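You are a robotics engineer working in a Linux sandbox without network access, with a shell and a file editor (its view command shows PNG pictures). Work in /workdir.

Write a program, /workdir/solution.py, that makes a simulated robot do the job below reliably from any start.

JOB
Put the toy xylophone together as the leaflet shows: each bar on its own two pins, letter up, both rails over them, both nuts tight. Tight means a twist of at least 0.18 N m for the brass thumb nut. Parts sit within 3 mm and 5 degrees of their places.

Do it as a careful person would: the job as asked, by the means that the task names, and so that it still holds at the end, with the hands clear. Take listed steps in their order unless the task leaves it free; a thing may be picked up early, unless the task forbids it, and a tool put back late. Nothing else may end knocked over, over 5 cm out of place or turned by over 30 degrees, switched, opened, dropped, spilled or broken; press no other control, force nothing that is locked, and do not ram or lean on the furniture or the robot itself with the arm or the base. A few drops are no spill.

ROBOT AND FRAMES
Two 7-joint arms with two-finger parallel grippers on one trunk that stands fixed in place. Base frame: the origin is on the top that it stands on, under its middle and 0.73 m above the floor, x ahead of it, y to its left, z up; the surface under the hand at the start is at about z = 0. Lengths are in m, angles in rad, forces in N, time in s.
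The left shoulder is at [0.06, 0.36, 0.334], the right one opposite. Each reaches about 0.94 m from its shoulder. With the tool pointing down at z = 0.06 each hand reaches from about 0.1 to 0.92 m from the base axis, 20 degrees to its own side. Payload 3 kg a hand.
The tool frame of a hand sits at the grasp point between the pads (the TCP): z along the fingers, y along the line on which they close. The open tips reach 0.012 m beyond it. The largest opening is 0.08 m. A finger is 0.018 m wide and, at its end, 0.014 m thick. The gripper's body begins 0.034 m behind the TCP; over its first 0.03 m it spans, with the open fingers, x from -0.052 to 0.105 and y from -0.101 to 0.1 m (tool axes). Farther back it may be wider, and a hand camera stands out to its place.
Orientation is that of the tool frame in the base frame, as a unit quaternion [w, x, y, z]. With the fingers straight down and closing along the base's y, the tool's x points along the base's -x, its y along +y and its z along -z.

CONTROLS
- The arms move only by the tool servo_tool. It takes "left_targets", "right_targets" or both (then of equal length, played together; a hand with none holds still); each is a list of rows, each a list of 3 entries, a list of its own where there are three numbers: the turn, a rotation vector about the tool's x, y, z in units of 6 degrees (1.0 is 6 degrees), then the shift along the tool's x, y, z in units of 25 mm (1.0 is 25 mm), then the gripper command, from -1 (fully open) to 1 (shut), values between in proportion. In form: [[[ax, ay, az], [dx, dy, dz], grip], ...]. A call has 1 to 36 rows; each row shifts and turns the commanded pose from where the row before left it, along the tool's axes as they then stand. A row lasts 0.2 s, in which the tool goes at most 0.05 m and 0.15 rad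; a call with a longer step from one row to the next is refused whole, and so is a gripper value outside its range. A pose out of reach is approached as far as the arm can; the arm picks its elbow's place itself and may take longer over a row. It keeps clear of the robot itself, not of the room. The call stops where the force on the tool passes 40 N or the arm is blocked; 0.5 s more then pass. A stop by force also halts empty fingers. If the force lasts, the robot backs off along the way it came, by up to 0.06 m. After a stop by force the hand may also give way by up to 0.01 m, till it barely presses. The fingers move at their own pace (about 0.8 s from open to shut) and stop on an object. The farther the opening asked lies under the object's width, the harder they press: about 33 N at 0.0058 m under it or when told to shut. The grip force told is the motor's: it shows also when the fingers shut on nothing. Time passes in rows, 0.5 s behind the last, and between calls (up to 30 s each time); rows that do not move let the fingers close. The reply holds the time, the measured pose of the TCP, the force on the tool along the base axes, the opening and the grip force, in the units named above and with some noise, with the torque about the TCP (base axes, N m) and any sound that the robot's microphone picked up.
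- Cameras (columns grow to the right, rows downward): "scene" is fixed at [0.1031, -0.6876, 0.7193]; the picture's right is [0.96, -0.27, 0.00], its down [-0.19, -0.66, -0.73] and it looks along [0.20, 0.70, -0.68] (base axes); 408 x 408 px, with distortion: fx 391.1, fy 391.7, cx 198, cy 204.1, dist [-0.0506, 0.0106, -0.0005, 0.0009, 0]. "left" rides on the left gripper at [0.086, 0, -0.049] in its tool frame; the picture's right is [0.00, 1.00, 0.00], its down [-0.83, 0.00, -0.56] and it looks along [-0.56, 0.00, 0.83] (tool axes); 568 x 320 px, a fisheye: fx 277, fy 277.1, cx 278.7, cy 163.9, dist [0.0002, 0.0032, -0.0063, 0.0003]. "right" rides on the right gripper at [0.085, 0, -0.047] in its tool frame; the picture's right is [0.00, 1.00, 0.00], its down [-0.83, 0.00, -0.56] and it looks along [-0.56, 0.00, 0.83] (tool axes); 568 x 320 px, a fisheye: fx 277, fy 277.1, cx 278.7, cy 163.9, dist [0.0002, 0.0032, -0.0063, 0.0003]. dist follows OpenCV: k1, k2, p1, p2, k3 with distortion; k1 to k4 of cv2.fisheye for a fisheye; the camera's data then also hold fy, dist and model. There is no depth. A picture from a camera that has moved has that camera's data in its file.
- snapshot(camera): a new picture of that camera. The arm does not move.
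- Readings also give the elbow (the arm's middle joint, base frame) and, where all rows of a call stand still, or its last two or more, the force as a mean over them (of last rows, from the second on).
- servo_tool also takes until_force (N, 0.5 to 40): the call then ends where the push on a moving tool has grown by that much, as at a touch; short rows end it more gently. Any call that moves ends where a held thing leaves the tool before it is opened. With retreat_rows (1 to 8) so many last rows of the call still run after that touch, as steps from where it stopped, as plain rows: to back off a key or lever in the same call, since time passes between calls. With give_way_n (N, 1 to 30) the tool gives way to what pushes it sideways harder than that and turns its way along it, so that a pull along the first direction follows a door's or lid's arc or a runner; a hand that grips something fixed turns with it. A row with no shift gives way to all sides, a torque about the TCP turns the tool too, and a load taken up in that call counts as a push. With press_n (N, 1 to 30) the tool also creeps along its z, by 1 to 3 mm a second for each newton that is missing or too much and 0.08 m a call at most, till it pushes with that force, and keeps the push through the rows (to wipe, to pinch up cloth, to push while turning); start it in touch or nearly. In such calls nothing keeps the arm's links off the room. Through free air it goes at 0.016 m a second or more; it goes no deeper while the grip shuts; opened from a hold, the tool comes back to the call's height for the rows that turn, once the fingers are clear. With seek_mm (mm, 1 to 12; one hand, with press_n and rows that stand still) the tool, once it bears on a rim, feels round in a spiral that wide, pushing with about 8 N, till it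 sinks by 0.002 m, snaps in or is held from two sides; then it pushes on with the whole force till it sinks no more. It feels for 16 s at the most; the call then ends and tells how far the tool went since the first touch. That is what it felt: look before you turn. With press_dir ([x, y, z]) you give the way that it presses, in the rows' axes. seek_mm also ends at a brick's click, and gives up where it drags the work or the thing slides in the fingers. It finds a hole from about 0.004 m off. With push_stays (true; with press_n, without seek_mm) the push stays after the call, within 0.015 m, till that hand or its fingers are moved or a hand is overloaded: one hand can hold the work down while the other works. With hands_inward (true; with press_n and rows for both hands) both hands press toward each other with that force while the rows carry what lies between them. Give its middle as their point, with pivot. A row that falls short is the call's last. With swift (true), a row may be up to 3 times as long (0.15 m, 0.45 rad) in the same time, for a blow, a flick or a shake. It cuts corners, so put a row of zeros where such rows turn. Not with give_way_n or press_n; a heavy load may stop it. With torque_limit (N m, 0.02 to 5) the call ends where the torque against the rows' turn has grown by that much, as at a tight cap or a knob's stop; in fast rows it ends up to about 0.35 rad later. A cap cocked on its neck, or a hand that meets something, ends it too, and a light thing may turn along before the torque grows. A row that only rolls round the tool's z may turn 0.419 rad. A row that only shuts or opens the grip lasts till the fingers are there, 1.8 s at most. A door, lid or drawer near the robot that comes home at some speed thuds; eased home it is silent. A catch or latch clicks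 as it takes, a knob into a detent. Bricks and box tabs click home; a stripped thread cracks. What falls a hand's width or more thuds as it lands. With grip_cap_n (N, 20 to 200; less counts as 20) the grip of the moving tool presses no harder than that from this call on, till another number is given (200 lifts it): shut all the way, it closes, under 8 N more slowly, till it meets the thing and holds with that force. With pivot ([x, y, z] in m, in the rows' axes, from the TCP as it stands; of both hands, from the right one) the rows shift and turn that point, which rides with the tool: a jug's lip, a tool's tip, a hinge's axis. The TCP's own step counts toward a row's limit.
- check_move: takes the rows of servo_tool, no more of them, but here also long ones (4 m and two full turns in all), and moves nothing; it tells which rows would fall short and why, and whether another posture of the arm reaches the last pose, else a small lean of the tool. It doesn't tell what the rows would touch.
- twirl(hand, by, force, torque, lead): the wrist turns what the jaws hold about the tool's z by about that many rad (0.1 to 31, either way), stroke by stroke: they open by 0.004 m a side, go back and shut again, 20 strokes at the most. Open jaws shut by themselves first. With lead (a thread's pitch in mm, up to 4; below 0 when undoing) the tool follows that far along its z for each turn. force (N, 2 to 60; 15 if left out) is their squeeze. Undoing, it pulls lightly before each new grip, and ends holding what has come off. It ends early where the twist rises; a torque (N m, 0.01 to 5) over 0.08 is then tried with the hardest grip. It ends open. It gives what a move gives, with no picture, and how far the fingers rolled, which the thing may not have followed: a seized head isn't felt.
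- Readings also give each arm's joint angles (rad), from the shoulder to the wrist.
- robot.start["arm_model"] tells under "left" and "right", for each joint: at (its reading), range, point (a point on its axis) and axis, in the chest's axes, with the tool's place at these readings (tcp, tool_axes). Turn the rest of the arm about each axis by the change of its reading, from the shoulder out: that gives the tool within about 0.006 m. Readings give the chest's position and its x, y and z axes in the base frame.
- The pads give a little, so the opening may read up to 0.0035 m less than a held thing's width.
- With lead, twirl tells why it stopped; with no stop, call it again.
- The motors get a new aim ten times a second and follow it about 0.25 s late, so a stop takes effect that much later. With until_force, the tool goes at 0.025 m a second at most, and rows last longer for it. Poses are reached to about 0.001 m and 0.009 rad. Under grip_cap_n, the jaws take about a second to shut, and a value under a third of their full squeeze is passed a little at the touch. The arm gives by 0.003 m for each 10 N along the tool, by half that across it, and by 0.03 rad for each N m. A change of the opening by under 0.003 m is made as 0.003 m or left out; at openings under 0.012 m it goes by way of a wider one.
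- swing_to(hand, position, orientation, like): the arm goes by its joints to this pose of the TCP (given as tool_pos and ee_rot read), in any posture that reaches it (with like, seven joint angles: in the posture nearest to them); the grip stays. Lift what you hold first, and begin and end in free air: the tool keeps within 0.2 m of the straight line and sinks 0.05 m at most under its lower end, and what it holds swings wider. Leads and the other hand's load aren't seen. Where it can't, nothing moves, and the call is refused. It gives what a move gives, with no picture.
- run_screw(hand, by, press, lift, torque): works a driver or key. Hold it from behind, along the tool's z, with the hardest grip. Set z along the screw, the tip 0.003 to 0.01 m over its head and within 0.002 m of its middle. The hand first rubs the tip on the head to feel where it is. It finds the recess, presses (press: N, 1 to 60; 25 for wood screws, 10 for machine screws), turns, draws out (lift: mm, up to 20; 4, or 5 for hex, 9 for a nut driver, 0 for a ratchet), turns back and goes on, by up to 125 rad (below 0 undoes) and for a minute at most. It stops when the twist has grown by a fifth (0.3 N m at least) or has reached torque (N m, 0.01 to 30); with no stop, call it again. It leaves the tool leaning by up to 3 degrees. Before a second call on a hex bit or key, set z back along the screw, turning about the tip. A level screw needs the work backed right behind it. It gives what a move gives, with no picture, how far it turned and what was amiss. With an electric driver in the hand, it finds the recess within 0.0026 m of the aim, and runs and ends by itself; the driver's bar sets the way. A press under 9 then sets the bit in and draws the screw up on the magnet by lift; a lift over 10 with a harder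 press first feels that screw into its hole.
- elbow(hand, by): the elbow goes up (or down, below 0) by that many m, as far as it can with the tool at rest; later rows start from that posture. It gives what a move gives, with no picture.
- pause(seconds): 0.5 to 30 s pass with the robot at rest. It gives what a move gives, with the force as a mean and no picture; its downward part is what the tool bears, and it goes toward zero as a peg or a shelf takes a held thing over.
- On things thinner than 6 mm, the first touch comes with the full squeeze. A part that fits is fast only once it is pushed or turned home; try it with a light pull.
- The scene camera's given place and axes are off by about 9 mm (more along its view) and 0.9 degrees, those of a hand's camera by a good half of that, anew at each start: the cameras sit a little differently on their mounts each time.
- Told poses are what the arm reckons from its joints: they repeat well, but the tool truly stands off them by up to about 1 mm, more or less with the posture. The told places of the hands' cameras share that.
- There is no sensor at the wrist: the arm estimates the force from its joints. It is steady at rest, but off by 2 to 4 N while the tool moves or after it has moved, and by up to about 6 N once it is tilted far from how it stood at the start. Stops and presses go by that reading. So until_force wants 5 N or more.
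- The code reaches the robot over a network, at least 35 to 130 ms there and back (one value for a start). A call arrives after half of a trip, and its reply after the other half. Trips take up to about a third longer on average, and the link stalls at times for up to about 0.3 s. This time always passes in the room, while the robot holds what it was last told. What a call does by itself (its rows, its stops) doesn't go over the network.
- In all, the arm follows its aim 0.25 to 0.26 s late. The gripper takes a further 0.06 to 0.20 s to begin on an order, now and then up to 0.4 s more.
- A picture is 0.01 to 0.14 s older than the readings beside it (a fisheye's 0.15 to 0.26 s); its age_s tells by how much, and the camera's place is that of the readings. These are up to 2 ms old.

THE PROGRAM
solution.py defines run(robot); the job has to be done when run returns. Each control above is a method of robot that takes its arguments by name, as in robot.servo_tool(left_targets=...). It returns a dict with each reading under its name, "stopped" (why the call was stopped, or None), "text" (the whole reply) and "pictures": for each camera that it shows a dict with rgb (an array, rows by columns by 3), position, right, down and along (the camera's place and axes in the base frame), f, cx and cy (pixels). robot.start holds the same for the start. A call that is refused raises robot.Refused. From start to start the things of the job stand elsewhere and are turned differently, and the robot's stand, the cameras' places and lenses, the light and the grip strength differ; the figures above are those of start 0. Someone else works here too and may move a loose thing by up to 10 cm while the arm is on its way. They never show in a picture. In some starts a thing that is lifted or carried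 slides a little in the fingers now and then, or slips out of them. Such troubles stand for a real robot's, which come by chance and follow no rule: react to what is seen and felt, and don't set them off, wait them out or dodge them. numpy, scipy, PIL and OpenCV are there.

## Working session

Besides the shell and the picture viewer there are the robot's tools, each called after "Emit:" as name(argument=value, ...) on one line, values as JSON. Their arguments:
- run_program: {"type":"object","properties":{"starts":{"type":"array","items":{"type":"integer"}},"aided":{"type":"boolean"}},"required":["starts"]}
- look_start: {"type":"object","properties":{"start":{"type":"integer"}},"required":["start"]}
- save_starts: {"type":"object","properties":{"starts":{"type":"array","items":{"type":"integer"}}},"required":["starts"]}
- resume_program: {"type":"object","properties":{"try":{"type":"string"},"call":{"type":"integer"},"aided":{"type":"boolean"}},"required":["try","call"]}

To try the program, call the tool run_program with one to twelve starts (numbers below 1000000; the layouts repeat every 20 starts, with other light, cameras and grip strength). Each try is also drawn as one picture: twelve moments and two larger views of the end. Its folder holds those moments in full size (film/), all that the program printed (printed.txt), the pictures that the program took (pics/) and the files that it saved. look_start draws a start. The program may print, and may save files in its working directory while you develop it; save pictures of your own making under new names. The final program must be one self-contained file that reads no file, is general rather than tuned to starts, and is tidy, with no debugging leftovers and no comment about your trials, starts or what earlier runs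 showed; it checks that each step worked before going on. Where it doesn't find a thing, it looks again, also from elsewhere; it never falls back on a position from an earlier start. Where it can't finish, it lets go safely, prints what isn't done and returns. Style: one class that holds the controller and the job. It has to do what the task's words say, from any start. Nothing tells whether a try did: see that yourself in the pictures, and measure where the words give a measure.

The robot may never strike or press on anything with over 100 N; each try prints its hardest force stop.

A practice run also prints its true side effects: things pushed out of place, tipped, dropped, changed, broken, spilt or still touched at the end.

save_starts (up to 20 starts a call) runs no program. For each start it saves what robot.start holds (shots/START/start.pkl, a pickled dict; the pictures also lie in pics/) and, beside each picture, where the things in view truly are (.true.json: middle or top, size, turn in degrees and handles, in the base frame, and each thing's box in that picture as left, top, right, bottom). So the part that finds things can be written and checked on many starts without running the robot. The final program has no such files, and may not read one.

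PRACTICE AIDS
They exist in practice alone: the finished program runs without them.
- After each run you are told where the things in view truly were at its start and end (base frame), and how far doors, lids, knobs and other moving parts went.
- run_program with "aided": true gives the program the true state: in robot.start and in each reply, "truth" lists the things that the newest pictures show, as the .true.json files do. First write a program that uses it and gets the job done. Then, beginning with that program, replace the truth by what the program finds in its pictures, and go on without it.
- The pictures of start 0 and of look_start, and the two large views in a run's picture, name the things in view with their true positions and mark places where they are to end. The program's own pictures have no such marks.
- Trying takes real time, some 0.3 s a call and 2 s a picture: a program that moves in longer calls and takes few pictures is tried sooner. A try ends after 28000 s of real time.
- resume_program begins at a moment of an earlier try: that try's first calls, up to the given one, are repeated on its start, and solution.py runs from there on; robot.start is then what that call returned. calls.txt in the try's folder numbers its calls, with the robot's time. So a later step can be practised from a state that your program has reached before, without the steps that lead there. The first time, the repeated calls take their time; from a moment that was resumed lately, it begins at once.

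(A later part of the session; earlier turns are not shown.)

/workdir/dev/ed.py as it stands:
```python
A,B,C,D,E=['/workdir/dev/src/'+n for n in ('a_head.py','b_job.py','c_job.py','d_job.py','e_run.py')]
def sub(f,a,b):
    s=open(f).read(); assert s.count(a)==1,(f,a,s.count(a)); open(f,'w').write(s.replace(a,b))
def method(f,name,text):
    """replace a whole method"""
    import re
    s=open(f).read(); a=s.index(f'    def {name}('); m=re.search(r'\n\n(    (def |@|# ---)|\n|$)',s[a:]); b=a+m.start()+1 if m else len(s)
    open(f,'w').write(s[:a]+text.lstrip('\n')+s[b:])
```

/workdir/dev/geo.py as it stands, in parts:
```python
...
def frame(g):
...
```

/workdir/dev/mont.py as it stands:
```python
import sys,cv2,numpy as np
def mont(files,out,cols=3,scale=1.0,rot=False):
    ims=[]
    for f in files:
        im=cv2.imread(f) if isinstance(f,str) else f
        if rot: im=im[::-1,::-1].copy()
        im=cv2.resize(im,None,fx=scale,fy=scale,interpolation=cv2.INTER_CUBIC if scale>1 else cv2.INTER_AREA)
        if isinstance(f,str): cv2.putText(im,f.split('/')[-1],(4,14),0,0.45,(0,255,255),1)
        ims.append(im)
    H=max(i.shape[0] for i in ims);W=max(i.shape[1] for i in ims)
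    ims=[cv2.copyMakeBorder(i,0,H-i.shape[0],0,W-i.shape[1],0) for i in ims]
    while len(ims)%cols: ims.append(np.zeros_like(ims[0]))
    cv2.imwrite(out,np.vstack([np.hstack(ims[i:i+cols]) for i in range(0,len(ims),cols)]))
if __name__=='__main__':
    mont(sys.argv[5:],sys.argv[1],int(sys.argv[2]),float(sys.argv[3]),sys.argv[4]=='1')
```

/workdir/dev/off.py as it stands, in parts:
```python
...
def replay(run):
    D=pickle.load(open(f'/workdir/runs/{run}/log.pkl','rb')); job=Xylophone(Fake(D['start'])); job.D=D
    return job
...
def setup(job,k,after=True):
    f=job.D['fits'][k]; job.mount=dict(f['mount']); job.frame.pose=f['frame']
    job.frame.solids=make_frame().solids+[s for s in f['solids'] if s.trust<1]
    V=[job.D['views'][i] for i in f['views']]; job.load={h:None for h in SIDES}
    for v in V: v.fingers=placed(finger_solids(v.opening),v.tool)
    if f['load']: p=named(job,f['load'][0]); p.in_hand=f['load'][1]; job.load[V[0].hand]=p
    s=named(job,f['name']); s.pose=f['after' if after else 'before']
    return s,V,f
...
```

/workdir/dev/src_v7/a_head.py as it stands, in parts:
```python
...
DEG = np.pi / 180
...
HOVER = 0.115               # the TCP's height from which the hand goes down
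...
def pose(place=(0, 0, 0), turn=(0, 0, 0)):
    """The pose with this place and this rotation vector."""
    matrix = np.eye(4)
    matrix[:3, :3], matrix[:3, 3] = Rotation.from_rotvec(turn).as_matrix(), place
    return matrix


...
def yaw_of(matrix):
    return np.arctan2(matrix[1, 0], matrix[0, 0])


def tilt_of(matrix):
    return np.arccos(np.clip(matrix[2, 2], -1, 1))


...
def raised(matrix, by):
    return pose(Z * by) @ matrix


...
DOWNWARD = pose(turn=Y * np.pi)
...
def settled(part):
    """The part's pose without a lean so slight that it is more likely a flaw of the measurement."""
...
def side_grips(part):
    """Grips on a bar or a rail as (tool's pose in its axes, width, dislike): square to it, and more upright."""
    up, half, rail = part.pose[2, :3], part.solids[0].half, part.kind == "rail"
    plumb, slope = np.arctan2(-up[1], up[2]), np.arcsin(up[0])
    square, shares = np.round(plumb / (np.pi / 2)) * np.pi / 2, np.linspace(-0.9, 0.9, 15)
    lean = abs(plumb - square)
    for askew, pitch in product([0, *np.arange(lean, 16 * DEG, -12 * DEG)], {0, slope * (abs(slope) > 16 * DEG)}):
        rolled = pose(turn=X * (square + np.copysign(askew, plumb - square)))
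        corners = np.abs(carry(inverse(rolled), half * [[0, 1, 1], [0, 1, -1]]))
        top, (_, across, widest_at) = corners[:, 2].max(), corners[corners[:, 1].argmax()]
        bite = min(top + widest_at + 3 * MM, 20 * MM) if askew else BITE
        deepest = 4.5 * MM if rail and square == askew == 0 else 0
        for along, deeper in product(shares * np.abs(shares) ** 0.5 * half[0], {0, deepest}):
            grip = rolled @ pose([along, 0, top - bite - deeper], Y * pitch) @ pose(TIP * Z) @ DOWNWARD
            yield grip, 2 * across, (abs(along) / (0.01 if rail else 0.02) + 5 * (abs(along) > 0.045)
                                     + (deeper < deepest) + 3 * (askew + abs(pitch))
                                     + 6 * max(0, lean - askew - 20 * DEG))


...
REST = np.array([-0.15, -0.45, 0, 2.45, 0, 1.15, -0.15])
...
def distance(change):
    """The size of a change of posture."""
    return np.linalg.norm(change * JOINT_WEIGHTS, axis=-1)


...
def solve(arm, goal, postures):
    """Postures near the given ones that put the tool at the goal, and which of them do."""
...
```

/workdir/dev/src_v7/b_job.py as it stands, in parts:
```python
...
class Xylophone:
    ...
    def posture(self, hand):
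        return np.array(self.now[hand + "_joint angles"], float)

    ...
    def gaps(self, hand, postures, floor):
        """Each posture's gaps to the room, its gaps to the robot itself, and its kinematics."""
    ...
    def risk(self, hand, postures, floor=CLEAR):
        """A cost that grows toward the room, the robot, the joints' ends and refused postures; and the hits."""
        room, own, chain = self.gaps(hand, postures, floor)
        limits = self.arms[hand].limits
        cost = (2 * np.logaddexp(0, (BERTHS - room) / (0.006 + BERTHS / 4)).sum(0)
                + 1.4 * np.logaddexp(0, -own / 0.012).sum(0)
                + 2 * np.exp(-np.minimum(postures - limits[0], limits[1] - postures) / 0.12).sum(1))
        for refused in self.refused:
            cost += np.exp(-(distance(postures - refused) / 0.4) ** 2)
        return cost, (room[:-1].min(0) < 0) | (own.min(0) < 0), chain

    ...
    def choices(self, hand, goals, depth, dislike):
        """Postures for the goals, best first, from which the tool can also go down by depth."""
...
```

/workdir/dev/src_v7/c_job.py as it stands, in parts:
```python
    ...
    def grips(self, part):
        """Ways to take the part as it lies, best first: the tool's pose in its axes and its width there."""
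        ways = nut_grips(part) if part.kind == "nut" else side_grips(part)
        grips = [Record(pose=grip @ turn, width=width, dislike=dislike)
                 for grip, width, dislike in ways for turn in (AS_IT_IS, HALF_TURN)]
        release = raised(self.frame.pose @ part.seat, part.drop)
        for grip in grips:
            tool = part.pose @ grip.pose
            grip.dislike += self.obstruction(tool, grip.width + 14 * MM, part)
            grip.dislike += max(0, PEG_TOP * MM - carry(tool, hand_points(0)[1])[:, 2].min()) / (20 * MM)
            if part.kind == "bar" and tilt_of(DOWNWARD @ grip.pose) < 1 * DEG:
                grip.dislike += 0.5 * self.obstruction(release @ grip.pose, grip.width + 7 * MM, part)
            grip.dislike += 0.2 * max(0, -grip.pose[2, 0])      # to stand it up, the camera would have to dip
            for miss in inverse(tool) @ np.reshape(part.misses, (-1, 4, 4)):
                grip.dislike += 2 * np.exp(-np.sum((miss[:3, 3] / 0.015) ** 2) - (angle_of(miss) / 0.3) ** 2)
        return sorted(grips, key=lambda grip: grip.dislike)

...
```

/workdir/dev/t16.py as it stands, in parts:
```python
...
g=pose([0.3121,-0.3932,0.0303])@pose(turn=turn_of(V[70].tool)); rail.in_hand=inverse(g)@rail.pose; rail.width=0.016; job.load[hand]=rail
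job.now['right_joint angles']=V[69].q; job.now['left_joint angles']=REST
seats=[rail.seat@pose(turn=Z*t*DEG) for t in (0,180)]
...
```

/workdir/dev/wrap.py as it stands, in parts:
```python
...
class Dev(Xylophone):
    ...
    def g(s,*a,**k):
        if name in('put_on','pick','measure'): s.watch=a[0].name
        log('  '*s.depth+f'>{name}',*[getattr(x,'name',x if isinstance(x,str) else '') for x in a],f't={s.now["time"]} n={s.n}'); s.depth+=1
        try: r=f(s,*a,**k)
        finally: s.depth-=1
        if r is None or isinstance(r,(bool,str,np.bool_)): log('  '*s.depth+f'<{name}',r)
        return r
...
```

Emit:
run_program(starts=[28,25,26,27,35,20,21,32], aided=true)

```text
start 28: the program ran to its end; ended at 1437 s after 928 calls; force stops 0; side effects: none; picture: runs/033_start28/film.png
truly, at the start (base frame, m): xylophone frame middle [0.275, 0.002, 0.035], turned -93.0 degrees; blue tone bar middle [0.292, 0.225, 0.021], turned -90.0 degrees; red tone bar middle [0.292, 0.275, 0.021], turned -90.0 degrees; pink tone bar middle [0.292, 0.325, 0.021], turned -90.0 degrees; yellow tone bar middle [0.292, 0.375, 0.021], turned -90.0 degrees; keeper rail middle [0.35, 0.425, 0.021], turned 0.0 degrees; green tone bar middle [0.293, -0.222, 0.021], turned -91.0 degrees; purple tone bar middle [0.291, -0.272, 0.021], turned -91.0 degrees; orange tone bar middle [0.29, -0.322, 0.021], turned -91.0 degrees; teal tone bar middle [0.289, -0.372, 0.021], turned -91.0 degrees; keeper rail middle [0.345, -0.423, 0.021], turned -1.0 degrees; brass thumb nut middle [0.479, 0.311, 0.017], turned -45.0 degrees; brass thumb nut middle [0.504, -0.244, 0.011], turned 160.0 degrees; xylophone leaflet middle [0.604, 0.001, 0.133], turned -90.0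 degrees; pale parts board middle [0.343, -0.323, 0.01], turned -91.0 degrees; window sash middle [0.852, -0.042, 0.685], turned to 0.0 degrees (shut 0.0, open 80.0)
truly, at the end (base frame, m): xylophone frame middle [0.275, 0.002, 0.035], turned -93.0 degrees; blue tone bar middle [0.273, -0.051, 0.036], turned -93.0 degrees; red tone bar middle [0.283, 0.121, 0.036], turned -93.0 degrees; pink tone bar middle [0.268, -0.117, 0.036], turned -94.0 degrees; yellow tone bar middle [0.278, 0.056, 0.036], turned -94.0 degrees; keeper rail middle [0.241, 0.004, 0.052], turned -90.0 degrees; green tone bar middle [0.277, 0.023, 0.036], turned 87.0 degrees; purple tone bar middle [0.27, -0.083, 0.036], turned 87.0 degrees; orange tone bar middle [0.28, 0.089, 0.036], turned 86.0 degrees; teal tone bar middle [0.274, -0.018, 0.036], turned 87.0 degrees; keeper rail middle [0.309, 0.0, 0.052], turned 83.0 degrees; brass thumb nut middle [0.241, 0.004, 0.066], turned -101.0 degrees; brass thumb nut middle [0.31, 0.0, 0.066], turned -91.0 degrees; buggy wing middle [0.45, 0.6, 0.043], turned -90.0 degrees; dark parts board middle [0.345, 0.325, 0.01], turned -90.0 degrees; pale parts board middle [0.343, -0.323, 0.01], turned -91.0 degrees
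truly, parts that move: window sash turns from 0 (shut) to 80 (open) degrees: 0 at the start, 0 to 0 on the way, 0 at the end
done: ['red', 'orange', 'yellow', 'green', 'teal', 'blue', 'purple', 'pink', 'keeper', 'keeper', 'thumb', 'thumb'] t 1437.4 calls 928 pics 154 cpu 185 []

start 25: the program ran to its end; ended at 1252 s after 837 calls; force stops 0; side effects: none; picture: runs/033_start25/film.png
truly, at the start (base frame, m): xylophone frame middle [0.296, 0.012, 0.035], turned -94.0 degrees; blue tone bar middle [0.292, 0.225, 0.021], turned -90.0 degrees; red tone bar middle [0.292, 0.275, 0.021], turned -90.0 degrees; pink tone bar middle [0.292, 0.325, 0.021], turned -90.0 degrees; yellow tone bar middle [0.292, 0.375, 0.021], turned -90.0 degrees; keeper rail middle [0.35, 0.425, 0.021], turned 0.0 degrees; green tone bar middle [0.293, -0.204, 0.021], turned -90.0 degrees; purple tone bar middle [0.293, -0.254, 0.021], turned -90.0 degrees; orange tone bar middle [0.293, -0.304, 0.021], turned -90.0 degrees; teal tone bar middle [0.293, -0.354, 0.021], turned -90.0 degrees; keeper rail middle [0.35, -0.404, 0.021], turned 0.0 degrees; brass thumb nut middle [0.5, 0.326, 0.011], turned 80.0 degrees; brass thumb nut middle [0.409, -0.346, 0.017], turned -140.0 degrees; xylophone leaflet middle [0.602, 0.01, 0.133], turned -90.0 degrees; pale parts board middle [0.345, -0.304, 0.01], turned -90.0 degrees
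truly, at the end (base frame, m): xylophone frame middle [0.297, 0.014, 0.035], turned -94.0 degrees; blue tone bar middle [0.293, -0.04, 0.036], turned -94.0 degrees; red tone bar middle [0.304, 0.133, 0.036], turned -94.0 degrees; pink tone bar middle [0.289, -0.106, 0.036], turned -94.0 degrees; yellow tone bar middle [0.3, 0.067, 0.036], turned -94.0 degrees; keeper rail middle [0.262, 0.016, 0.052], turned -90.0 degrees; green tone bar middle [0.298, 0.034, 0.036], turned -94.0 degrees; purple tone bar middle [0.291, -0.073, 0.036], turned -94.0 degrees; orange tone bar middle [0.303, 0.1, 0.036], turned -94.0 degrees; teal tone bar middle [0.296, -0.007, 0.036], turned -94.0 degrees; keeper rail middle [0.331, 0.012, 0.052], turned 83.0 degrees; brass thumb nut middle [0.332, 0.012, 0.066], turned -130.0 degrees; brass thumb nut middle [0.262, 0.016, 0.066], turned -71.0 degrees; buggy wing middle [0.45, 0.6, 0.043], turned -90.0 degrees; dark parts board middle [0.345, 0.325, 0.01], turned -90.0 degrees; pale parts board middle [0.345, -0.304, 0.01], turned -90.0 degrees
done: ['red', 'orange', 'yellow', 'green', 'teal', 'blue', 'purple', 'pink', 'keeper', 'keeper', 'thumb', 'thumb'] t 1252.2 calls 837 pics 140 cpu 164 []

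start 26: the program ran to its end; ended at 1358 s after 922 calls; force stops 0; side effects: none; picture: runs/033_start26/film.png
truly, at the start (base frame, m): xylophone frame middle [0.356, 0.013, 0.035], turned 100.0 degrees; blue tone bar middle [0.292, 0.225, 0.021], turned -90.0 degrees; red tone bar middle [0.292, 0.275, 0.021], turned -90.0 degrees; pink tone bar middle [0.292, 0.325, 0.021], turned -90.0 degrees; yellow tone bar middle [0.292, 0.375, 0.021], turned -90.0 degrees; keeper rail middle [0.35, 0.425, 0.021], turned 0.0 degrees; green tone bar middle [0.277, -0.206, 0.021], turned -91.0 degrees; purple tone bar middle [0.276, -0.256, 0.021], turned -91.0 degrees; orange tone bar middle [0.276, -0.306, 0.021], turned -91.0 degrees; teal tone bar middle [0.275, -0.356, 0.021], turned -91.0 degrees; keeper rail middle [0.332, -0.407, 0.021], turned -1.0 degrees; brass thumb nut middle [0.5, 0.259, 0.011], turned -23.0 degrees; brass thumb nut middle [0.464, -0.287, 0.017], turned -32.0 degrees; xylophone leaflet middle [0.604, 0.015, 0.133], turned -90.0 degrees; pale parts board middle [0.328, -0.307, 0.01], turned -91.0 degrees; dark parts board middle [0.345, 0.325, 0.01], turned -90.0 degrees
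truly, at the end (base frame, m): xylophone frame middle [0.357, 0.012, 0.035], turned 101.0 degrees; blue tone bar middle [0.347, 0.064, 0.036], turned 100.0 degrees; red tone bar middle [0.378, -0.106, 0.036], turned 101.0 degrees; pink tone bar middle [0.335, 0.13, 0.036], turned 100.0 degrees; yellow tone bar middle [0.367, -0.041, 0.036], turned 100.0 degrees; keeper rail middle [0.391, 0.017, 0.052], turned -76.0 degrees; green tone bar middle [0.36, -0.008, 0.036], turned 100.0 degrees; purple tone bar middle [0.341, 0.097, 0.036], turned 100.0 degrees; orange tone bar middle [0.373, -0.074, 0.036], turned 100.0 degrees; teal tone bar middle [0.354, 0.032, 0.036], turned 100.0 degrees; keeper rail middle [0.323, 0.005, 0.052], turned -83.0 degrees; brass thumb nut middle [0.322, 0.005, 0.066], turned -19.0 degrees; brass thumb nut middle [0.391, 0.018, 0.066], turned -94.0 degrees; buggy wing middle [0.45, 0.6, 0.043], turned -90.0 degrees; dark parts board middle [0.345, 0.325, 0.01], turned -90.0 degrees; buggy aerial middle [0.45, 0.655, 0.058], turned -90.0 degrees
done: ['red', 'orange', 'yellow', 'green', 'teal', 'blue', 'purple', 'pink', 'keeper', 'keeper', 'thumb', 'thumb'] t 1358.1 calls 922 pics 154 cpu 186 []

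start 27: the program ran to its end; ended at 1188 s after 798 calls; force stops 0; side effects: none; picture: runs/033_start27/film.png
truly, at the start (base frame, m): xylophone frame middle [0.273, 0.063, 0.035], turned -85.0 degrees; blue tone bar middle [0.292, 0.275, 0.021], turned -90.0 degrees; red tone bar middle [0.292, 0.325, 0.021], turned -90.0 degrees; pink tone bar middle [0.292, 0.375, 0.021], turned -90.0 degrees; yellow tone bar middle [0.292, 0.425, 0.021], turned -90.0 degrees; keeper rail middle [0.35, 0.475, 0.021], turned 0.0 degrees; green tone bar middle [0.277, -0.17, 0.021], turned -87.0 degrees; purple tone bar middle [0.279, -0.22, 0.021], turned -87.0 degrees; orange tone bar middle [0.282, -0.27, 0.021], turned -87.0 degrees; teal tone bar middle [0.285, -0.32, 0.021], turned -87.0 degrees; keeper rail middle [0.345, -0.366, 0.021], turned 3.0 degrees; brass thumb nut middle [0.507, 0.329, 0.013], turned 95.0 degrees; brass thumb nut middle [0.408, -0.321, 0.017], turned 78.0 degrees; xylophone leaflet middle [0.614, 0.052, 0.133], turned -89.0 degrees; pale parts board middle [0.335, -0.267, 0.01], turned -87.0 degrees; dark parts board middle [0.345, 0.375, 0.01], turned -90.0 degrees
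truly, at the end (base frame, m): xylophone frame middle [0.275, 0.063, 0.035], turned -86.0 degrees; blue tone bar middle [0.278, 0.01, 0.036], turned 95.0 degrees; red tone bar middle [0.265, 0.182, 0.036], turned -85.0 degrees; pink tone bar middle [0.283, -0.055, 0.036], turned -86.0 degrees; yellow tone bar middle [0.27, 0.117, 0.036], turned -85.0 degrees; keeper rail middle [0.24, 0.06, 0.052], turned -82.0 degrees; green tone bar middle [0.274, 0.084, 0.036], turned -86.0 degrees; purple tone bar middle [0.281, -0.023, 0.036], turned -85.0 degrees; orange tone bar middle [0.268, 0.15, 0.036], turned -86.0 degrees; teal tone bar middle [0.276, 0.043, 0.036], turned -86.0 degrees; keeper rail middle [0.309, 0.066, 0.052], turned -89.0 degrees; brass thumb nut middle [0.24, 0.06, 0.066], turned -120.0 degrees; brass thumb nut middle [0.31, 0.066, 0.066], turned 148.0 degrees; dark parts board middle [0.347, 0.375, 0.01], turned -90.0 degrees; buggy wing middle [0.45, 0.65, 0.043], turned -90.0 degrees; pale parts board middle [0.335, -0.267, 0.01], turned -87.0 degrees
done: ['red', 'orange', 'yellow', 'green', 'teal', 'blue', 'purple', 'pink', 'keeper', 'keeper', 'thumb', 'thumb'] t 1188.0 calls 798 pics 132 cpu 157 []

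start 35: the program ran to its end; ended at 1294 s after 873 calls; force stops 0; side effects: none; picture: runs/033_start35/film.png
truly, at the start (base frame, m): xylophone frame middle [0.325, 0.026, 0.035], turned 8.0 degrees; blue tone bar middle [0.292, 0.225, 0.021], turned -90.0 degrees; red tone bar middle [0.292, 0.275, 0.021], turned -90.0 degrees; pink tone bar middle [0.292, 0.325, 0.021], turned -90.0 degrees; yellow tone bar middle [0.292, 0.375, 0.021], turned -90.0 degrees; keeper rail middle [0.35, 0.425, 0.021], turned 0.0 degrees; green tone bar middle [0.282, -0.204, 0.021], turned -89.0 degrees; purple tone bar middle [0.283, -0.254, 0.021], turned -89.0 degrees; orange tone bar middle [0.284, -0.304, 0.021], turned -89.0 degrees; teal tone bar middle [0.284, -0.354, 0.021], turned -89.0 degrees; keeper rail middle [0.343, -0.403, 0.021], turned 1.0 degrees; brass thumb nut middle [0.474, 0.183, 0.013], turned -4.0 degrees; brass thumb nut middle [0.405, -0.188, 0.017], turned -100.0 degrees; xylophone leaflet middle [0.611, 0.034, 0.133], turned -89.0 degrees; pale parts board middle [0.336, -0.303, 0.01], turned -89.0 degrees; window handle middle [0.779, 0.107, 0.644], turned to 0.0 degrees (shut 0.0, open 90.0)
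truly, at the end (base frame, m): xylophone frame middle [0.324, 0.026, 0.035], turned 9.0 degrees; blue tone bar middle [0.377, 0.033, 0.036], turned 9.0 degrees; red tone bar middle [0.205, 0.008, 0.036], turned 10.0 degrees; pink tone bar middle [0.443, 0.043, 0.036], turned 9.0 degrees; yellow tone bar middle [0.27, 0.017, 0.036], turned 9.0 degrees; keeper rail middle [0.328, -0.009, 0.052], turned 12.0 degrees; green tone bar middle [0.303, 0.023, 0.036], turned 9.0 degrees; purple tone bar middle [0.409, 0.038, 0.036], turned 8.0 degrees; orange tone bar middle [0.239, 0.012, 0.036], turned 9.0 degrees; teal tone bar middle [0.344, 0.029, 0.036], turned 8.0 degrees; keeper rail middle [0.319, 0.06, 0.052], turned -175.0 degrees; brass thumb nut middle [0.329, -0.009, 0.066], turned 150.0 degrees; brass thumb nut middle [0.318, 0.06, 0.066], turned -52.0 degrees; buggy wing middle [0.45, 0.6, 0.043], turned -90.0 degrees; dark parts board middle [0.346, 0.324, 0.01], turned -90.0 degrees; pale parts board middle [0.336, -0.303, 0.01], turned -89.0 degrees
truly, parts that move: window handle turns from 0 (shut) to 90 (open) degrees: 0 at the start, 0 to 0 on the way, 0 at the end; window sash turns from 0 (shut) to 80 (open) degrees: 0 at the start, 0 to 0 on the way, 0 at the end
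done: ['red', 'orange', 'yellow', 'green', 'teal', 'blue', 'purple', 'pink', 'keeper', 'keeper', 'thumb', 'thumb'] t 1293.6 calls 873 pics 144 cpu 178 []

start 20: the program ran to its end; ended at 1242 s after 851 calls; force stops 0; side effects: none; picture: runs/033_start20/film.png
truly, at the start (base frame, m): xylophone frame middle [0.266, 0.02, 0.035], turned 6.0 degrees; blue tone bar middle [0.292, 0.275, 0.021], turned -90.0 degrees; red tone bar middle [0.292, 0.325, 0.021], turned -90.0 degrees; pink tone bar middle [0.292, 0.375, 0.021], turned -90.0 degrees; yellow tone bar middle [0.292, 0.425, 0.021], turned -90.0 degrees; keeper rail middle [0.35, 0.475, 0.021], turned 0.0 degrees; green tone bar middle [0.287, -0.162, 0.021], turned -94.0 degrees; purple tone bar middle [0.284, -0.212, 0.021], turned -94.0 degrees; orange tone bar middle [0.281, -0.262, 0.021], turned -94.0 degrees; teal tone bar middle [0.278, -0.311, 0.021], turned -94.0 degrees; keeper rail middle [0.332, -0.365, 0.021], turned -4.0 degrees; brass thumb nut middle [0.453, 0.306, 0.017], turned 60.0 degrees; brass thumb nut middle [0.497, -0.283, 0.009], turned 113.0 degrees; xylophone leaflet middle [0.615, 0.043, 0.133], turned -89.0 degrees; dark parts board middle [0.345, 0.375, 0.01], turned -90.0 degrees; pale parts board middle [0.333, -0.265, 0.01], turned -94.0 degrees
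truly, at the end (base frame, m): xylophone frame middle [0.266, 0.023, 0.035], turned 6.0 degrees; blue tone bar middle [0.319, 0.028, 0.036], turned 5.0 degrees; red tone bar middle [0.146, 0.01, 0.036], turned 6.0 degrees; pink tone bar middle [0.385, 0.034, 0.036], turned 5.0 degrees; yellow tone bar middle [0.212, 0.017, 0.036], turned 5.0 degrees; keeper rail middle [0.268, -0.012, 0.052], turned -171.0 degrees; green tone bar middle [0.245, 0.021, 0.036], turned -175.0 degrees; purple tone bar middle [0.352, 0.031, 0.036], turned -175.0 degrees; orange tone bar middle [0.179, 0.013, 0.036], turned -174.0 degrees; teal tone bar middle [0.285, 0.025, 0.036], turned -174.0 degrees; keeper rail middle [0.262, 0.057, 0.052], turned -178.0 degrees; brass thumb nut middle [0.269, -0.012, 0.066], turned -63.0 degrees; brass thumb nut middle [0.262, 0.057, 0.066], turned 150.0 degrees; dark parts board middle [0.345, 0.375, 0.01], turned -90.0 degrees; buggy wing middle [0.45, 0.65, 0.043], turned -90.0 degrees; pale parts board middle [0.333, -0.265, 0.01], turned -94.0 degrees
done: ['red', 'orange', 'yellow', 'green', 'teal', 'blue', 'purple', 'pink', 'keeper', 'keeper', 'thumb', 'thumb'] t 1242.3 calls 851 pics 140 cpu 156 []

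start 21: the program ran to its end; ended at 1415 s after 956 calls; force stops 0; side effects: none; picture: runs/033_start21/film.png
truly, at the start (base frame, m): xylophone frame middle [0.264, 0.009, 0.035], turned -88.0 degrees; blue tone bar middle [0.243, 0.225, 0.021], turned -90.0 degrees; red tone bar middle [0.243, 0.275, 0.021], turned -90.0 degrees; pink tone bar middle [0.243, 0.325, 0.021], turned -90.0 degrees; yellow tone bar middle [0.243, 0.375, 0.021], turned -90.0 degrees; keeper rail middle [0.3, 0.425, 0.021], turned 0.0 degrees; green tone bar middle [0.229, -0.195, 0.021], turned -89.0 degrees; purple tone bar middle [0.23, -0.245, 0.021], turned -89.0 degrees; orange tone bar middle [0.231, -0.295, 0.021], turned -89.0 degrees; teal tone bar middle [0.232, -0.345, 0.021], turned -89.0 degrees; keeper rail middle [0.29, -0.394, 0.021], turned 1.0 degrees; brass thumb nut middle [0.405, 0.32, 0.017], turned 151.0 degrees; brass thumb nut middle [0.348, -0.301, 0.017], turned 15.0 degrees; xylophone leaflet middle [0.573, -0.001, 0.133], turned -92.0 degrees; pale parts board middle [0.283, -0.294, 0.01], turned -89.0 degrees; window sash middle [0.802, -0.043, 0.685], turned to 0.0 degrees (shut 0.0, open 80.0)
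truly, at the end (base frame, m): xylophone frame middle [0.264, 0.008, 0.035], turned -88.0 degrees; blue tone bar middle [0.266, -0.046, 0.036], turned -88.0 degrees; red tone bar middle [0.261, 0.128, 0.036], turned -88.0 degrees; pink tone bar middle [0.268, -0.112, 0.036], turned -89.0 degrees; yellow tone bar middle [0.262, 0.061, 0.036], turned -88.0 degrees; keeper rail middle [0.23, 0.006, 0.052], turned 95.0 degrees; green tone bar middle [0.263, 0.029, 0.036], turned -88.0 degrees; purple tone bar middle [0.266, -0.079, 0.036], turned -89.0 degrees; orange tone bar middle [0.261, 0.094, 0.036], turned -88.0 degrees; teal tone bar middle [0.265, -0.013, 0.036], turned -88.0 degrees; keeper rail middle [0.3, 0.009, 0.052], turned -92.0 degrees; brass thumb nut middle [0.229, 0.007, 0.066], turned 42.0 degrees; brass thumb nut middle [0.299, 0.009, 0.066], turned 24.0 degrees; buggy wing middle [0.4, 0.6, 0.043], turned -90.0 degrees; buggy aerial middle [0.4, 0.655, 0.058], turned -90.0 degrees; dark parts board middle [0.295, 0.325, 0.01], turned -90.0 degrees
truly, parts that move: window sash turns from 0 (shut) to 80 (open) degrees: 0 at the start, 0 to 0 on the way, 0 at the end
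done: ['red', 'orange', 'yellow', 'green', 'teal', 'blue', 'purple', 'pink', 'keeper', 'keeper', 'thumb', 'thumb'] t 1414.9 calls 956 pics 126 cpu 197 []

start 32: the program ran to its end; ended at 407 s after 294 calls; force stops 0; side effects: none; picture: runs/033_start32/film.png
truly, at the start (base frame, m): xylophone frame middle [0.26, -0.039, 0.035], turned -89.0 degrees; blue tone bar middle [0.242, 0.16, 0.021], turned -90.0 degrees; red tone bar middle [0.242, 0.21, 0.021], turned -90.0 degrees; pink tone bar middle [0.242, 0.26, 0.021], turned -90.0 degrees; yellow tone bar middle [0.242, 0.31, 0.021], turned -90.0 degrees; keeper rail middle [0.299, 0.36, 0.021], turned 0.0 degrees; green tone bar middle [0.234, -0.248, 0.021], turned -93.0 degrees; purple tone bar middle [0.231, -0.298, 0.021], turned -93.0 degrees; orange tone bar middle [0.228, -0.348, 0.021], turned -93.0 degrees; teal tone bar middle [0.225, -0.397, 0.021], turned -93.0 degrees; keeper rail middle [0.279, -0.451, 0.021], turned -3.0 degrees; brass thumb nut middle [0.431, 0.303, 0.017], turned 146.0 degrees; brass thumb nut middle [0.373, -0.25, 0.017], turned -151.0 degrees; xylophone leaflet middle [0.556, -0.038, 0.133], turned -89.0 degrees; window sash middle [0.802, -0.092, 0.685], turned to 0.0 degrees (shut 0.0, open 80.0); pale parts board middle [0.28, -0.351, 0.01], turned -93.0 degrees
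truly, at the end (base frame, m): xylophone frame middle [0.26, -0.039, 0.035], turned -89.0 degrees; blue tone bar middle [0.242, 0.16, 0.021], turned -90.0 degrees; red tone bar middle [0.258, 0.08, 0.036], turned -89.0 degrees; pink tone bar middle [0.242, 0.26, 0.021], turned -90.0 degrees; yellow tone bar middle [0.258, 0.015, 0.036], turned -89.0 degrees; keeper rail middle [0.299, 0.36, 0.021], turned 0.0 degrees; green tone bar middle [0.259, -0.018, 0.036], turned 92.0 degrees; purple tone bar middle [0.231, -0.298, 0.021], turned -93.0 degrees; orange tone bar middle [0.259, 0.047, 0.036], turned 92.0 degrees; teal tone bar middle [0.225, -0.397, 0.021], turned -93.0 degrees; keeper rail middle [0.279, -0.451, 0.021], turned -3.0 degrees; brass thumb nut middle [0.431, 0.303, 0.017], turned 146.0 degrees; brass thumb nut middle [0.373, -0.25, 0.017], turned -151.0 degrees; buggy wing middle [0.4, 0.55, 0.043], turned -90.0 degrees; buggy aerial middle [0.4, 0.605, 0.058], turned -90.0 degrees; pale parts board middle [0.28, -0.351, 0.01], turned -93.0 degrees
truly, parts that move: window sash turns from 0 (shut) to 80 (open) degrees: 0 at the start, 0 to 0 on the way, 0 at the end
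STOPPED the teal bar is out of reach
done: ['red', 'orange', 'yellow', 'green'] t 407.3 calls 294 pics 44 cpu 92 []
```

```bash
cd /workdir/dev; for s in 28 25 26 27 35 20 21 32; do python3 sum2.py 033_start$s | cut -c1-260; done; awk '/>put_on teal/{c++} c>=1' /workdir/runs/033_start32/out.txt | grep -v "TRUTH" | cut -c1-250 | head -60
```

```text
== 033_start28
 LOCATE-frame
45 red: pick placed
84 orange: pick placed
123 yellow: pick placed
161 green: pick placed
199 teal: pick placed
237 blue: pick placed
275 purple: pick placed
314 pink: pick placed |inspect
406 keeper: pick placed
444 keeper: pick placed |inspect
504 thumb: M@539(0.91 z17 t0 e1) pick placed tighten
629 thumb: LOCATE-thumb M-FAIL@640( z66 t0 e249) M-FAIL@650( z66 t0 e249) M-FAIL@662( z66 t0 e249) M-FAIL@672( z66 t0 e249) M-FAIL@684( z66 t0 e249) M-FAIL@694( z66 t0 e249) M@731(0.92 z11 t45 e1) pick SETDOWN M@794(0.95 z11 t41 e1) pick SETDOWN M@854(0.96 z9 
== 033_start25
 LOCATE-frame
46 red: pick placed
84 orange: pick placed
123 yellow: pick placed
161 green: pick placed
199 teal: pick placed
237 blue: pick placed
275 purple: pick placed
313 pink: pick placed |inspect
405 keeper: pick placed
443 keeper: pick placed M@505(0.97 z53 t0 e1) |inspect
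530 thumb: M@565(0.95 z17 t0 e1) pick placed tighten
655 thumb: LOCATE-thumb M-FAIL@693(0.26 z66 t0 e72) M@731(0.95 z11 t44 e1) pick SETDOWN M@791(0.95 z11 t41 e1) pick SETDOWN M@850(0.95 z9 t0 e1) pick placed tighten |inspect M@980(0.91 z66 t0 e1)
== 033_start26
 LOCATE-frame
45 red: pick placed
83 orange: pick placed
121 yellow: pick placed
159 green: pick placed
197 teal: pick placed
235 blue: pick placed
273 purple: pick placed
312 pink: pick placed |inspect
404 keeper: pick placed
443 keeper: pick placed |inspect
513 thumb: M@548(0.94 z17 t0 e1) (slip) pick-FAIL M@595(0.80 z17 t180 e6) pick SETDOWN M@656(0.95 z9 t180 e1) (slip) pick-FAIL M@703(0.95 z9 t0 e0) pick placed tighten
793 thumb: LOCATE-thumb M-FAIL@804( z66 t0 e397) M@842(0.93 z11 t46 e2) pick SETDOWN M@906(0.97 z11 t40 e1) pick SETDOWN M@965(0.95 z9 t0 e1) pick placed tighten |inspect M@1102(0.87 z66 t0 e1)
== 033_start27
 LOCATE-frame
45 red: pick placed
83 orange: pick placed
122 yellow: pick placed
160 green: pick placed
198 teal: pick placed
236 blue: pick placed
274 purple: pick placed
313 pink: pick placed |inspect
405 keeper: pick placed
443 keeper: pick placed |inspect
503 thumb: M@539(0.89 z13 t90 e1) pick SETDOWN M@598(0.90 z13 t90 e0) pick SETDOWN M@657(0.96 z9 t0 e1) pick placed tighten
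749 thumb: M@784(0.97 z17 t0 e1) pick placed tighten |inspect M@914(0.88 z66 t0 e1)
== 033_start35
 LOCATE-frame
45 red: pick placed
83 orange: pick placed
121 yellow: pick placed
159 green: pick placed
197 teal: pick placed
235 blue: pick placed
273 purple: pick placed
311 pink: pick placed |inspect
403 keeper: pick placed
441 keeper: pick placed |inspect
501 thumb: M@536(0.79 z13 t90 e1) pick SETDOWN M@594(0.91 z13 t90 e1) pick SETDOWN M@654(0.83 z13 t90 e1) (slip) pick-FAIL M@702(0.94 z11 t42 e1) pick SETDOWN M@761(0.93 z9 t0 e0) pick placed tighten
851 thumb: M@886(0.95 z17 t0 e1) pick placed tighten |inspect M@1023(0.92 z66 t0 e1)
== 033_start20
 LOCATE-frame
46 red: pick placed
84 orange: pick placed
122 yellow: pick placed
160 green: pick placed
198 teal: pick placed
236 blue: pick placed
274 purple: pick placed
312 pink: pick placed |inspect
404 keeper: pick placed M@466(0.97 z53 t0 e2)
469 keeper: pick placed |inspect
530 thumb: M@565(0.91 z17 t0 e1) pick SETDOWN M@667(0.95 z9 t0 e1) pick placed tighten
758 thumb: M@793(0.95 z9 t0 e2) pick-FAIL M-FAIL@811( z66 t0 e277) LOCATE-thumb M@849(0.95 z9 t0 e2) pick [servo_tool stopped in row 5 (right hand): it sank and bears again] placed tighten |inspect M@990(0.94 z66 t0 e1)
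== 033_start21
 LOCATE-frame
46 red: pick placed
84 orange: pick-FAIL M@122(0.98 z21 t0 e1) pick placed
163 yellow: pick-FAIL M@201(0.95 z21 t0 e2) pick placed
239 green: pick placed
277 teal: pick placed
323 blue: pick placed
361 purple: pick placed
399 pink: pick placed |inspect
493 keeper: pick placed
532 keeper: pick placed |inspect
593 thumb: M@628(0.88 z17 t0 e1) pick placed tighten
721 thumb: M@759(0.94 z17 t0 e1) pick placed tighten |inspect M@902(0.92 z66 t0 e1)
== 033_start32
 LOCATE-frame
45 red: pick placed
83 orange: pick placed
124 yellow: pick placed
162 green: pick placed
200 teal: UNFINISHED the teal bar is out of reach
>put_on teal bar t=329.2 n=240
  >pick teal bar t=329.2 n=240
    >reach_for teal bar t=329.2 n=240
       swing 0 tilt 51 51 0 rot 70 z 0.30 0.12 0.12 dev 0.05 [ 0.6 -0.4 -0.3  2.6  2.2  0.   0.4] [ 0.3  0.2 -0.7  0.3  0.5 -0.4  0. ] [ 232.3 -399.9  115. ] err 0.21
       swing 0 tilt 47 47 0 rot 51 z 0.27 0.12 0.12 dev 0.04 [ 0.9 -0.4 -0.8  2.6  2.  -0.   0.9] [ 0.   0.1 -0.2  0.3  0.6 -0.4 -0.4] [ 232.3 -399.9  115. ] err 0.19
       swing 0 tilt 45 45 0 rot 47 z 0.25 0.11 0.11 dev 0.03 [ 0.4 -0.3 -0.5  2.6  2.2 -0.   0.5] [ 0.1  0.1 -0.2  0.4  0.6 -0.3 -0.3] [ 209.8 -398.6  115. ] err 0.21
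       swing 0 tilt 66 66 0 rot 67 z 0.39 0.12 0.12 dev 0.07 [ 0.6 -0.3 -0.9  2.3  2.1  0.1  0.6] [ 0.4  0.2 -0.2  0.6  0.6 -0.5 -0.2] [ 239.  -400.3  115. ] err 0.26
       swing 0 tilt 62 62 0 rot 63 z 0.37 0.11 0.11 dev 0.06 [ 0.4 -0.3 -0.7  2.4  2.1  0.1  0.5] [ 0.2  0.2 -0.   0.6  0.7 -0.4 -0.3] [ 216.4 -399.1  115. ] err 0.26
       swing 0 tilt 62 62 0 rot 64 z 0.38 0.11 0.11 dev 0.06 [ 0.2 -0.3 -0.4  2.4  2.1  0.1  0.6] [ 0.3  0.2 -0.2  0.5  0.7 -0.4 -0.3] [ 209.8 -398.7  115. ] err 0.22
       swing 0 tilt 71 71 0 rot 74 z 0.45 0.12 0.12 dev 0.08 [ 0.4 -0.4 -0.6  2.3  1.9  0.2  0.8] [ 0.3  0.2 -0.2  0.6  0.8 -0.5 -0.4] [ 224.4 -399.4  115. ] err 0.33
       travel right None [ 351.4 -428.4  147.1] q [ 0.7 -0.2 -0.7  2.8  2.4 -0.2  0.6] risk [7.5] calls 49 cpu 28.6
       travel left None [461.8 421.4 361.3] q [-0.1 -0.5 -0.   2.5  0.   1.1 -0.2] risk [0.] calls 0 cpu 6.0
UNFINISHED the teal bar is out of reach
>set_down left t=399.4 n=292
<set_down None
>set_down right t=399.4 n=292
<set_down None
```

```bash
cd /workdir/dev; for r in 032_start12 030_start12 029_start12 $(cd ../runs; ls -d 02[0-8]_start12); do echo == $r; awk '/>put_on teal/{c++} c>=1' /workdir/runs/$r/out.txt | grep -v "TRUTH\|fit#" | cut -c1-230 | head -9; done; grep -i "refus" /workdir/runs/033_start32/calls.txt | head -5 | cut -c1-400; sed -n 240,246p /workdir/runs/033_start32/calls.txt | cut -c1-400
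```

```text
== 032_start12
>put_on teal bar t=500.5 n=296
  >pick teal bar t=500.5 n=296
    >reach_for teal bar t=500.5 n=296
       swing 0 tilt 48 48 0 rot 105 z 0.29 0.11 0.11 dev 0.05 [ 0.5 -0.3 -0.2  2.6  2.2 -0.  -0.4] [ 0.3  0.2 -0.7  0.3  0.6 -0.3  0.7] [ 231.3 -399.5  115. ] err 0.21
       swing 1 tilt 37 37 34 rot 4 z 0.20 0.17 0.17 dev 0.00 [-0.4 -0.1  0.3  2.6  2.2  0.   0.1] [-0.6  0.1  0.5 -0.  -0.   0.   0. ] [ 489.  -471.5  174.1] err 0.53
       swing 0 tilt 30 30 0 rot 39 z 0.16 0.11 0.11 dev 0.01 [-1.9  0.1  1.8  2.6  2.4 -0.1  0.2] [-0.5  0.1  0.5  0.3  0.4 -0.3  0.1] [ 226.1 -399.2  115. ] err 0.14
       swing 0 tilt 33 33 0 rot 34 z 0.17 0.11 0.11 dev 0.01 [-1.8  0.3  1.8  2.6  2.3 -0.1  0.6] [-0.   0.   0.1  0.3  0.1 -0.3  0.2] [ 245.8 -400.3  115. ] err 0.09
       swing 0 tilt 44 44 0 rot 53 z 0.21 0.11 0.11 dev 0.03 [-2.1  0.1  1.8  2.5  2.3  0.1 -0. ] [-0.   0.1  0.4  0.4  0.4 -0.4  0.4] [ 237.9 -399.8  115. ] err 0.12
       swing 0 tilt 56 56 0 rot 74 z 0.32 0.12 0.12 dev 0.05 [-2.5  0.3  2.2  2.4  2.2  0.  -0.3] [-0.  -0.1  0.2  0.6  0.6 -0.4  0.6] [ 215.4 -398.7  115. ] err 0.19
== 030_start12
>put_on teal bar t=1146.8 n=656
  >pick teal bar t=1146.8 n=656
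    >reach_for teal bar t=1146.8 n=656
       swing 0 tilt 49 49 0 rot 104 z 0.29 0.11 0.11 dev 0.05 [ 0.4 -0.3 -0.2  2.6  2.2 -0.  -0.4] [ 0.3  0.2 -0.7  0.3  0.6 -0.3  0.8] [ 222.6 -397.5  115. ] err 0.18
       swing 0 tilt 43 43 0 rot 63 z 0.23 0.11 0.11 dev 0.03 [ 0.9 -0.2 -0.9  2.5  2.1 -0.   0.3] [ 0.1  0.  -0.2  0.3  0.6 -0.4  0.2] [ 237.2 -398.4  115. ] err 0.22
       swing 1 tilt 36 36 29 rot 8 z 0.20 0.16 0.16 dev 0.00 [-0.8 -0.   0.6  2.5  2.2 -0.   0.4] [-0.4  0.1  0.5  0.   0.1 -0.1 -0. ] [ 447.8 -488.6  157. ] err 0.39
       travel right 18 [ 274.8 -401.2  115.4] q [-1.6  0.1  1.6  2.8  2.8 -0.4  0.4] risk [1.6] calls 20 cpu 21.2
     slide True [ 280.2 -401.6   63.7] err [-0.1  0.3 -0.1] [0.47, 0.33, -0.08] F [1.2, 0.2, 0.0] op 0.038 q [-0.9  0.3  0.9  2.8  2.3 -0.3  0.9]
     slide True [ 279.8 -401.    28.8] err [ 0.2 -0.7  0.4] [0.23, -0.01, -0.05] F [1.8, -0.9, 1.8] op 0.038 q [-0.1  0.3  0.2  2.8  2.1 -0.1  1.2]
== 029_start12
== 026_start12
>put_on teal bar t=453.7 n=265
  >pick teal bar t=453.7 n=265
     travel right 11 [ 273.7 -401.2  114.3] q [-1.7  0.3  1.7  2.8  2.5 -0.4 -2.5] risk [1.3] calls 4 cpu 8.3
     slide True [ 278.8 -398.5   64.5] err [ 0.8  0.7 -0.5] [-0.11, 0.0, -0.01] F [0.1, 1.5, 0.3] op 0.038 q [-0.9  0.3  1.   2.9  2.2 -0.3 -2. ]
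     slide True [ 278.3 -397.9   28.4] err [ 0.6 -0.3 -0.4] [-0.23, 0.01, 0.06] F [0.1, -0.3, -0.7] op 0.038 q [ 0.   0.3  0.1  2.9  2.1 -0.  -1.9]
     slide True [ 278.9 -398.3  115. ] err [0.  0.  0.2] [0.34, -0.01, -0.0] F [2.1, -0.5, 0.6] op 0.0232 q [-1.6  0.3  1.7  2.8  2.4 -0.5 -2.4]
  <pick right
  >place right teal bar t=481.9 n=278
    >line_up right teal bar t=481.9 n=278
== 027_start12
>put_on teal bar t=353.6 n=228
  >pick teal bar t=353.6 n=228
     swing 0 tilt 50 50 0 rot 105 z 0.30 0.12 0.12 dev 0.05 [ 0.4 -0.3 -0.2  2.6  2.2 -0.  -0.4] [ 0.3  0.2 -0.6  0.3  0.6 -0.4  0.8] [ 222.2 -397.3  115. ] err 0.19
     swing 0 tilt 45 45 0 rot 66 z 0.25 0.11 0.11 dev 0.03 [ 0.9 -0.3 -0.8  2.6  2.1 -0.   0.3] [ 0.1  0.1 -0.2  0.4  0.6 -0.4  0.2] [ 230.8 -397.9  115. ] err 0.21
     swing 1 tilt 37 37 29 rot 8 z 0.20 0.16 0.16 dev 0.00 [-0.9 -0.1  0.7  2.5  2.3 -0.   0.4] [-0.4  0.1  0.5  0.   0.1 -0.1 -0. ] [ 448.8 -485.3  157.5] err 0.44
     travel right 10 [ 273.7 -400.6  114.3] q [-1.6  0.1  1.5  2.8  2.8 -0.4  0.3] risk [2.1] calls 20 cpu 25.4
     slide True [ 279.9 -401.4   63.6] err [-0.8  0.8 -0.4] [0.35, 0.33, 0.13] F [-0.2, 1.8, 1.5] op 0.0376 q [-0.8  0.3  0.9  2.8  2.3 -0.3  0.9]
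     slide True [ 279.7 -400.7   28.9] err [ 1.5 -0.2 -0.4] [0.23, -0.12, 0.14] F [2.4, -0.4, 0.7] op 0.0376 q [-0.1  0.3  0.2  2.8  2.2 -0.1  1.2]
     slide True [ 281.1 -401.   115. ] err [-0.7  0.2 -0.3] [-0.01, -0.34, -0.0] F [2.7, -0.1, 0.6] op 0.0232 q [-1.6  0.2  1.6  2.8  2.6 -0.4  0.5]
== 028_start12
240 364.5 s swing_to
241 365.6 s swing_to
242 366.9 s swing_to
243 367.9 s swing_to
244 373.5 s swing_to
245 374.4 s swing_to
246 375.7 s swing_to
```

```bash
cd /workdir/dev; cat > t28.py <<'E'
from off import *
job=replay('033_start32'); job.leaflet.pose=job.D['leaflet']; F=job.D['fits']
k=[i for i,f in enumerate(F) if f['name']=='teal bar' and f['support']>0.7][-1]; s,V,f=setup(job,k); job.frame.pose=F[-1]['frame']
print(job.arms['right'].limits)
job.now['left_joint angles']=REST; job.now['right_joint angles']=job.D['views'][-1].q
s.pose=settled(s); G=job.grips(s); depth=HOVER-(s.pose@G[0].pose)[2,3]; goals=[raised(s.pose@g.pose,depth) for g in G]
ch=job.choices('right',goals,depth,[g.dislike for g in G]); print(len(ch))
shown=[]
for c in ch:
    if all(distance(c.posture-q)>0.6 for q in shown):
        shown.append(c.posture); low,_=solve(job.arms['right'],raised(goals[c.index],-depth),c.posture[None]); room,own,_=job.gaps('right',np.vstack([c.posture,low]),-1)
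        print(round(c.cost,2),round(G[c.index].dislike,2),G[c.index].pose[0,3].round(3),'yaw',round(yaw_of(goals[c.index])/DEG),c.posture,low[0],(own.T*1000).round().tolist())
        if len(shown)>25: break
E
python3 t28.py
```

```text
[[-2.86 -1.73 -2.86  0.1  -2.86 -0.58 -3.65]
 [ 2.86  1.73  2.86  3.04  2.86  3.12  2.08]]
21
5.54 0.4 -0.008 yaw -3 [ 0.95 -0.19 -0.99  2.91  2.69 -0.37  0.45] [ 0.04  0.26  0.    2.88  2.57 -0.    0.67] [[39.0, 361.0, 2.0], [37.0, 340.0, 72.0]]
7.52 0.0 0.0 yaw -3 [-2.35  0.18  2.28  2.93  2.74 -0.36  0.38] [-2.62 -0.24  2.82  2.98  2.29  0.1   1.12] [[32.0, 357.0, 1.0], [28.0, 299.0, 54.0]]
```

```bash
cd /workdir/dev; python3 - <<'E'
from ed import *
sub(A,'''    lean = abs(plumb - square)
    for askew, pitch in product([0, *np.arange(lean, 16 * DEG, -12 * DEG)], {0, slope * (abs(slope) > 16 * DEG)}):
''','''    lean = abs(plumb - square)
    pitches = (0, slope) if abs(slope) > 16 * DEG else (0, -9 * DEG, 9 * DEG)
    for askew, pitch in product([0, *np.arange(lean, 16 * DEG, -12 * DEG)], pitches):
''')
sub(C,'''tilt_of(DOWNWARD @ grip.pose) < 1 * DEG:''','''tilt_of(DOWNWARD @ grip.pose) < 12 * DEG:''')
sub(B,'''cost += np.exp(-(distance(postures - refused) / 0.4) ** 2)''','''cost += 2 * np.exp(-(distance(postures - refused) / 0.4) ** 2)''')
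E
sed -i 's/^s.pose=settled(s); G=job.grips(s);/s.pose=settled(s); t=time.time(); G=job.grips(s); print(len(G),time.time()-t);/; s/print(len(ch))/print(len(ch),time.time()-t)/; s/,.yaw.,round/,round(tilt_of(DOWNWARD@G[c.index].pose)\/DEG),"yaw",round/' t28.py; python3 t28.py
```

```text
[[-2.86 -1.73 -2.86  0.1  -2.86 -0.58 -3.65]
 [ 2.86  1.73  2.86  3.04  2.86  3.12  2.08]]
90 1.0314135551452637
75 10.836582660675049
5.16 0.5 -0.002 9 yaw -3 [-1.56  0.22  1.51  2.83  2.69 -0.5   0.45] [-0.53  0.37  0.62  2.88  2.1  -0.22  1.18] [[46.0, 364.0, 21.0], [47.0, 319.0, 60.0]]
5.54 0.4 -0.008 0 yaw -3 [ 0.95 -0.19 -0.99  2.91  2.69 -0.37  0.45] [ 0.04  0.26  0.    2.88  2.57 -0.    0.67] [[39.0, 361.0, 2.0], [37.0, 340.0, 72.0]]
5.87 1.23 -0.016 9 yaw -3 [ 1.69 -0.26 -1.72  2.79  2.63 -0.53  0.51] [ 2.54 -0.41 -2.47  2.83  2.13 -0.27  1.12] [[60.0, 374.0, 37.0], [61.0, 332.0, 69.0]]
5.96 1.23 -0.016 9 yaw -3 [ 1.06  0.24 -1.39  2.78 -2.74 -0.51 -0.65] [ 0.24  0.41 -0.67  2.8  -2.26 -0.25 -1.23] [[60.0, 374.0, 20.0], [61.0, 374.0, 42.0]]
7.52 0.0 0.0 0 yaw -3 [-2.35  0.18  2.28  2.93  2.74 -0.36  0.38] [-2.62 -0.24  2.82  2.98  2.29  0.1   1.12] [[32.0, 357.0, 1.0], [28.0, 299.0, 54.0]]
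8.54 1.2 -0.013 9 yaw -3 [ 0.25 -0.23 -0.35  2.98  2.82 -0.23  0.27] [ 0.28  0.21 -0.3   2.94  2.8   0.16  0.39] [[13.0, 358.0, 18.0], [11.0, 347.0, 55.0]]
9.98 4.12 -0.022 0 yaw -3 [-1.79  0.46  1.88  2.97  2.17 -0.54  1.08] [ 0.19  0.25 -0.05  2.9   2.3   0.02  1.04] [[54.0, 316.0, 8.0], [51.0, 319.0, 69.0]]
12.66 1.2 -0.013 9 yaw -3 [-2.82  0.24  2.76  2.99  2.75 -0.23  0.38] [-2.8  -0.21  2.79  2.94  2.77  0.17  0.44] [[13.0, 349.0, 14.0], [11.0, 342.0, 51.0]]
```

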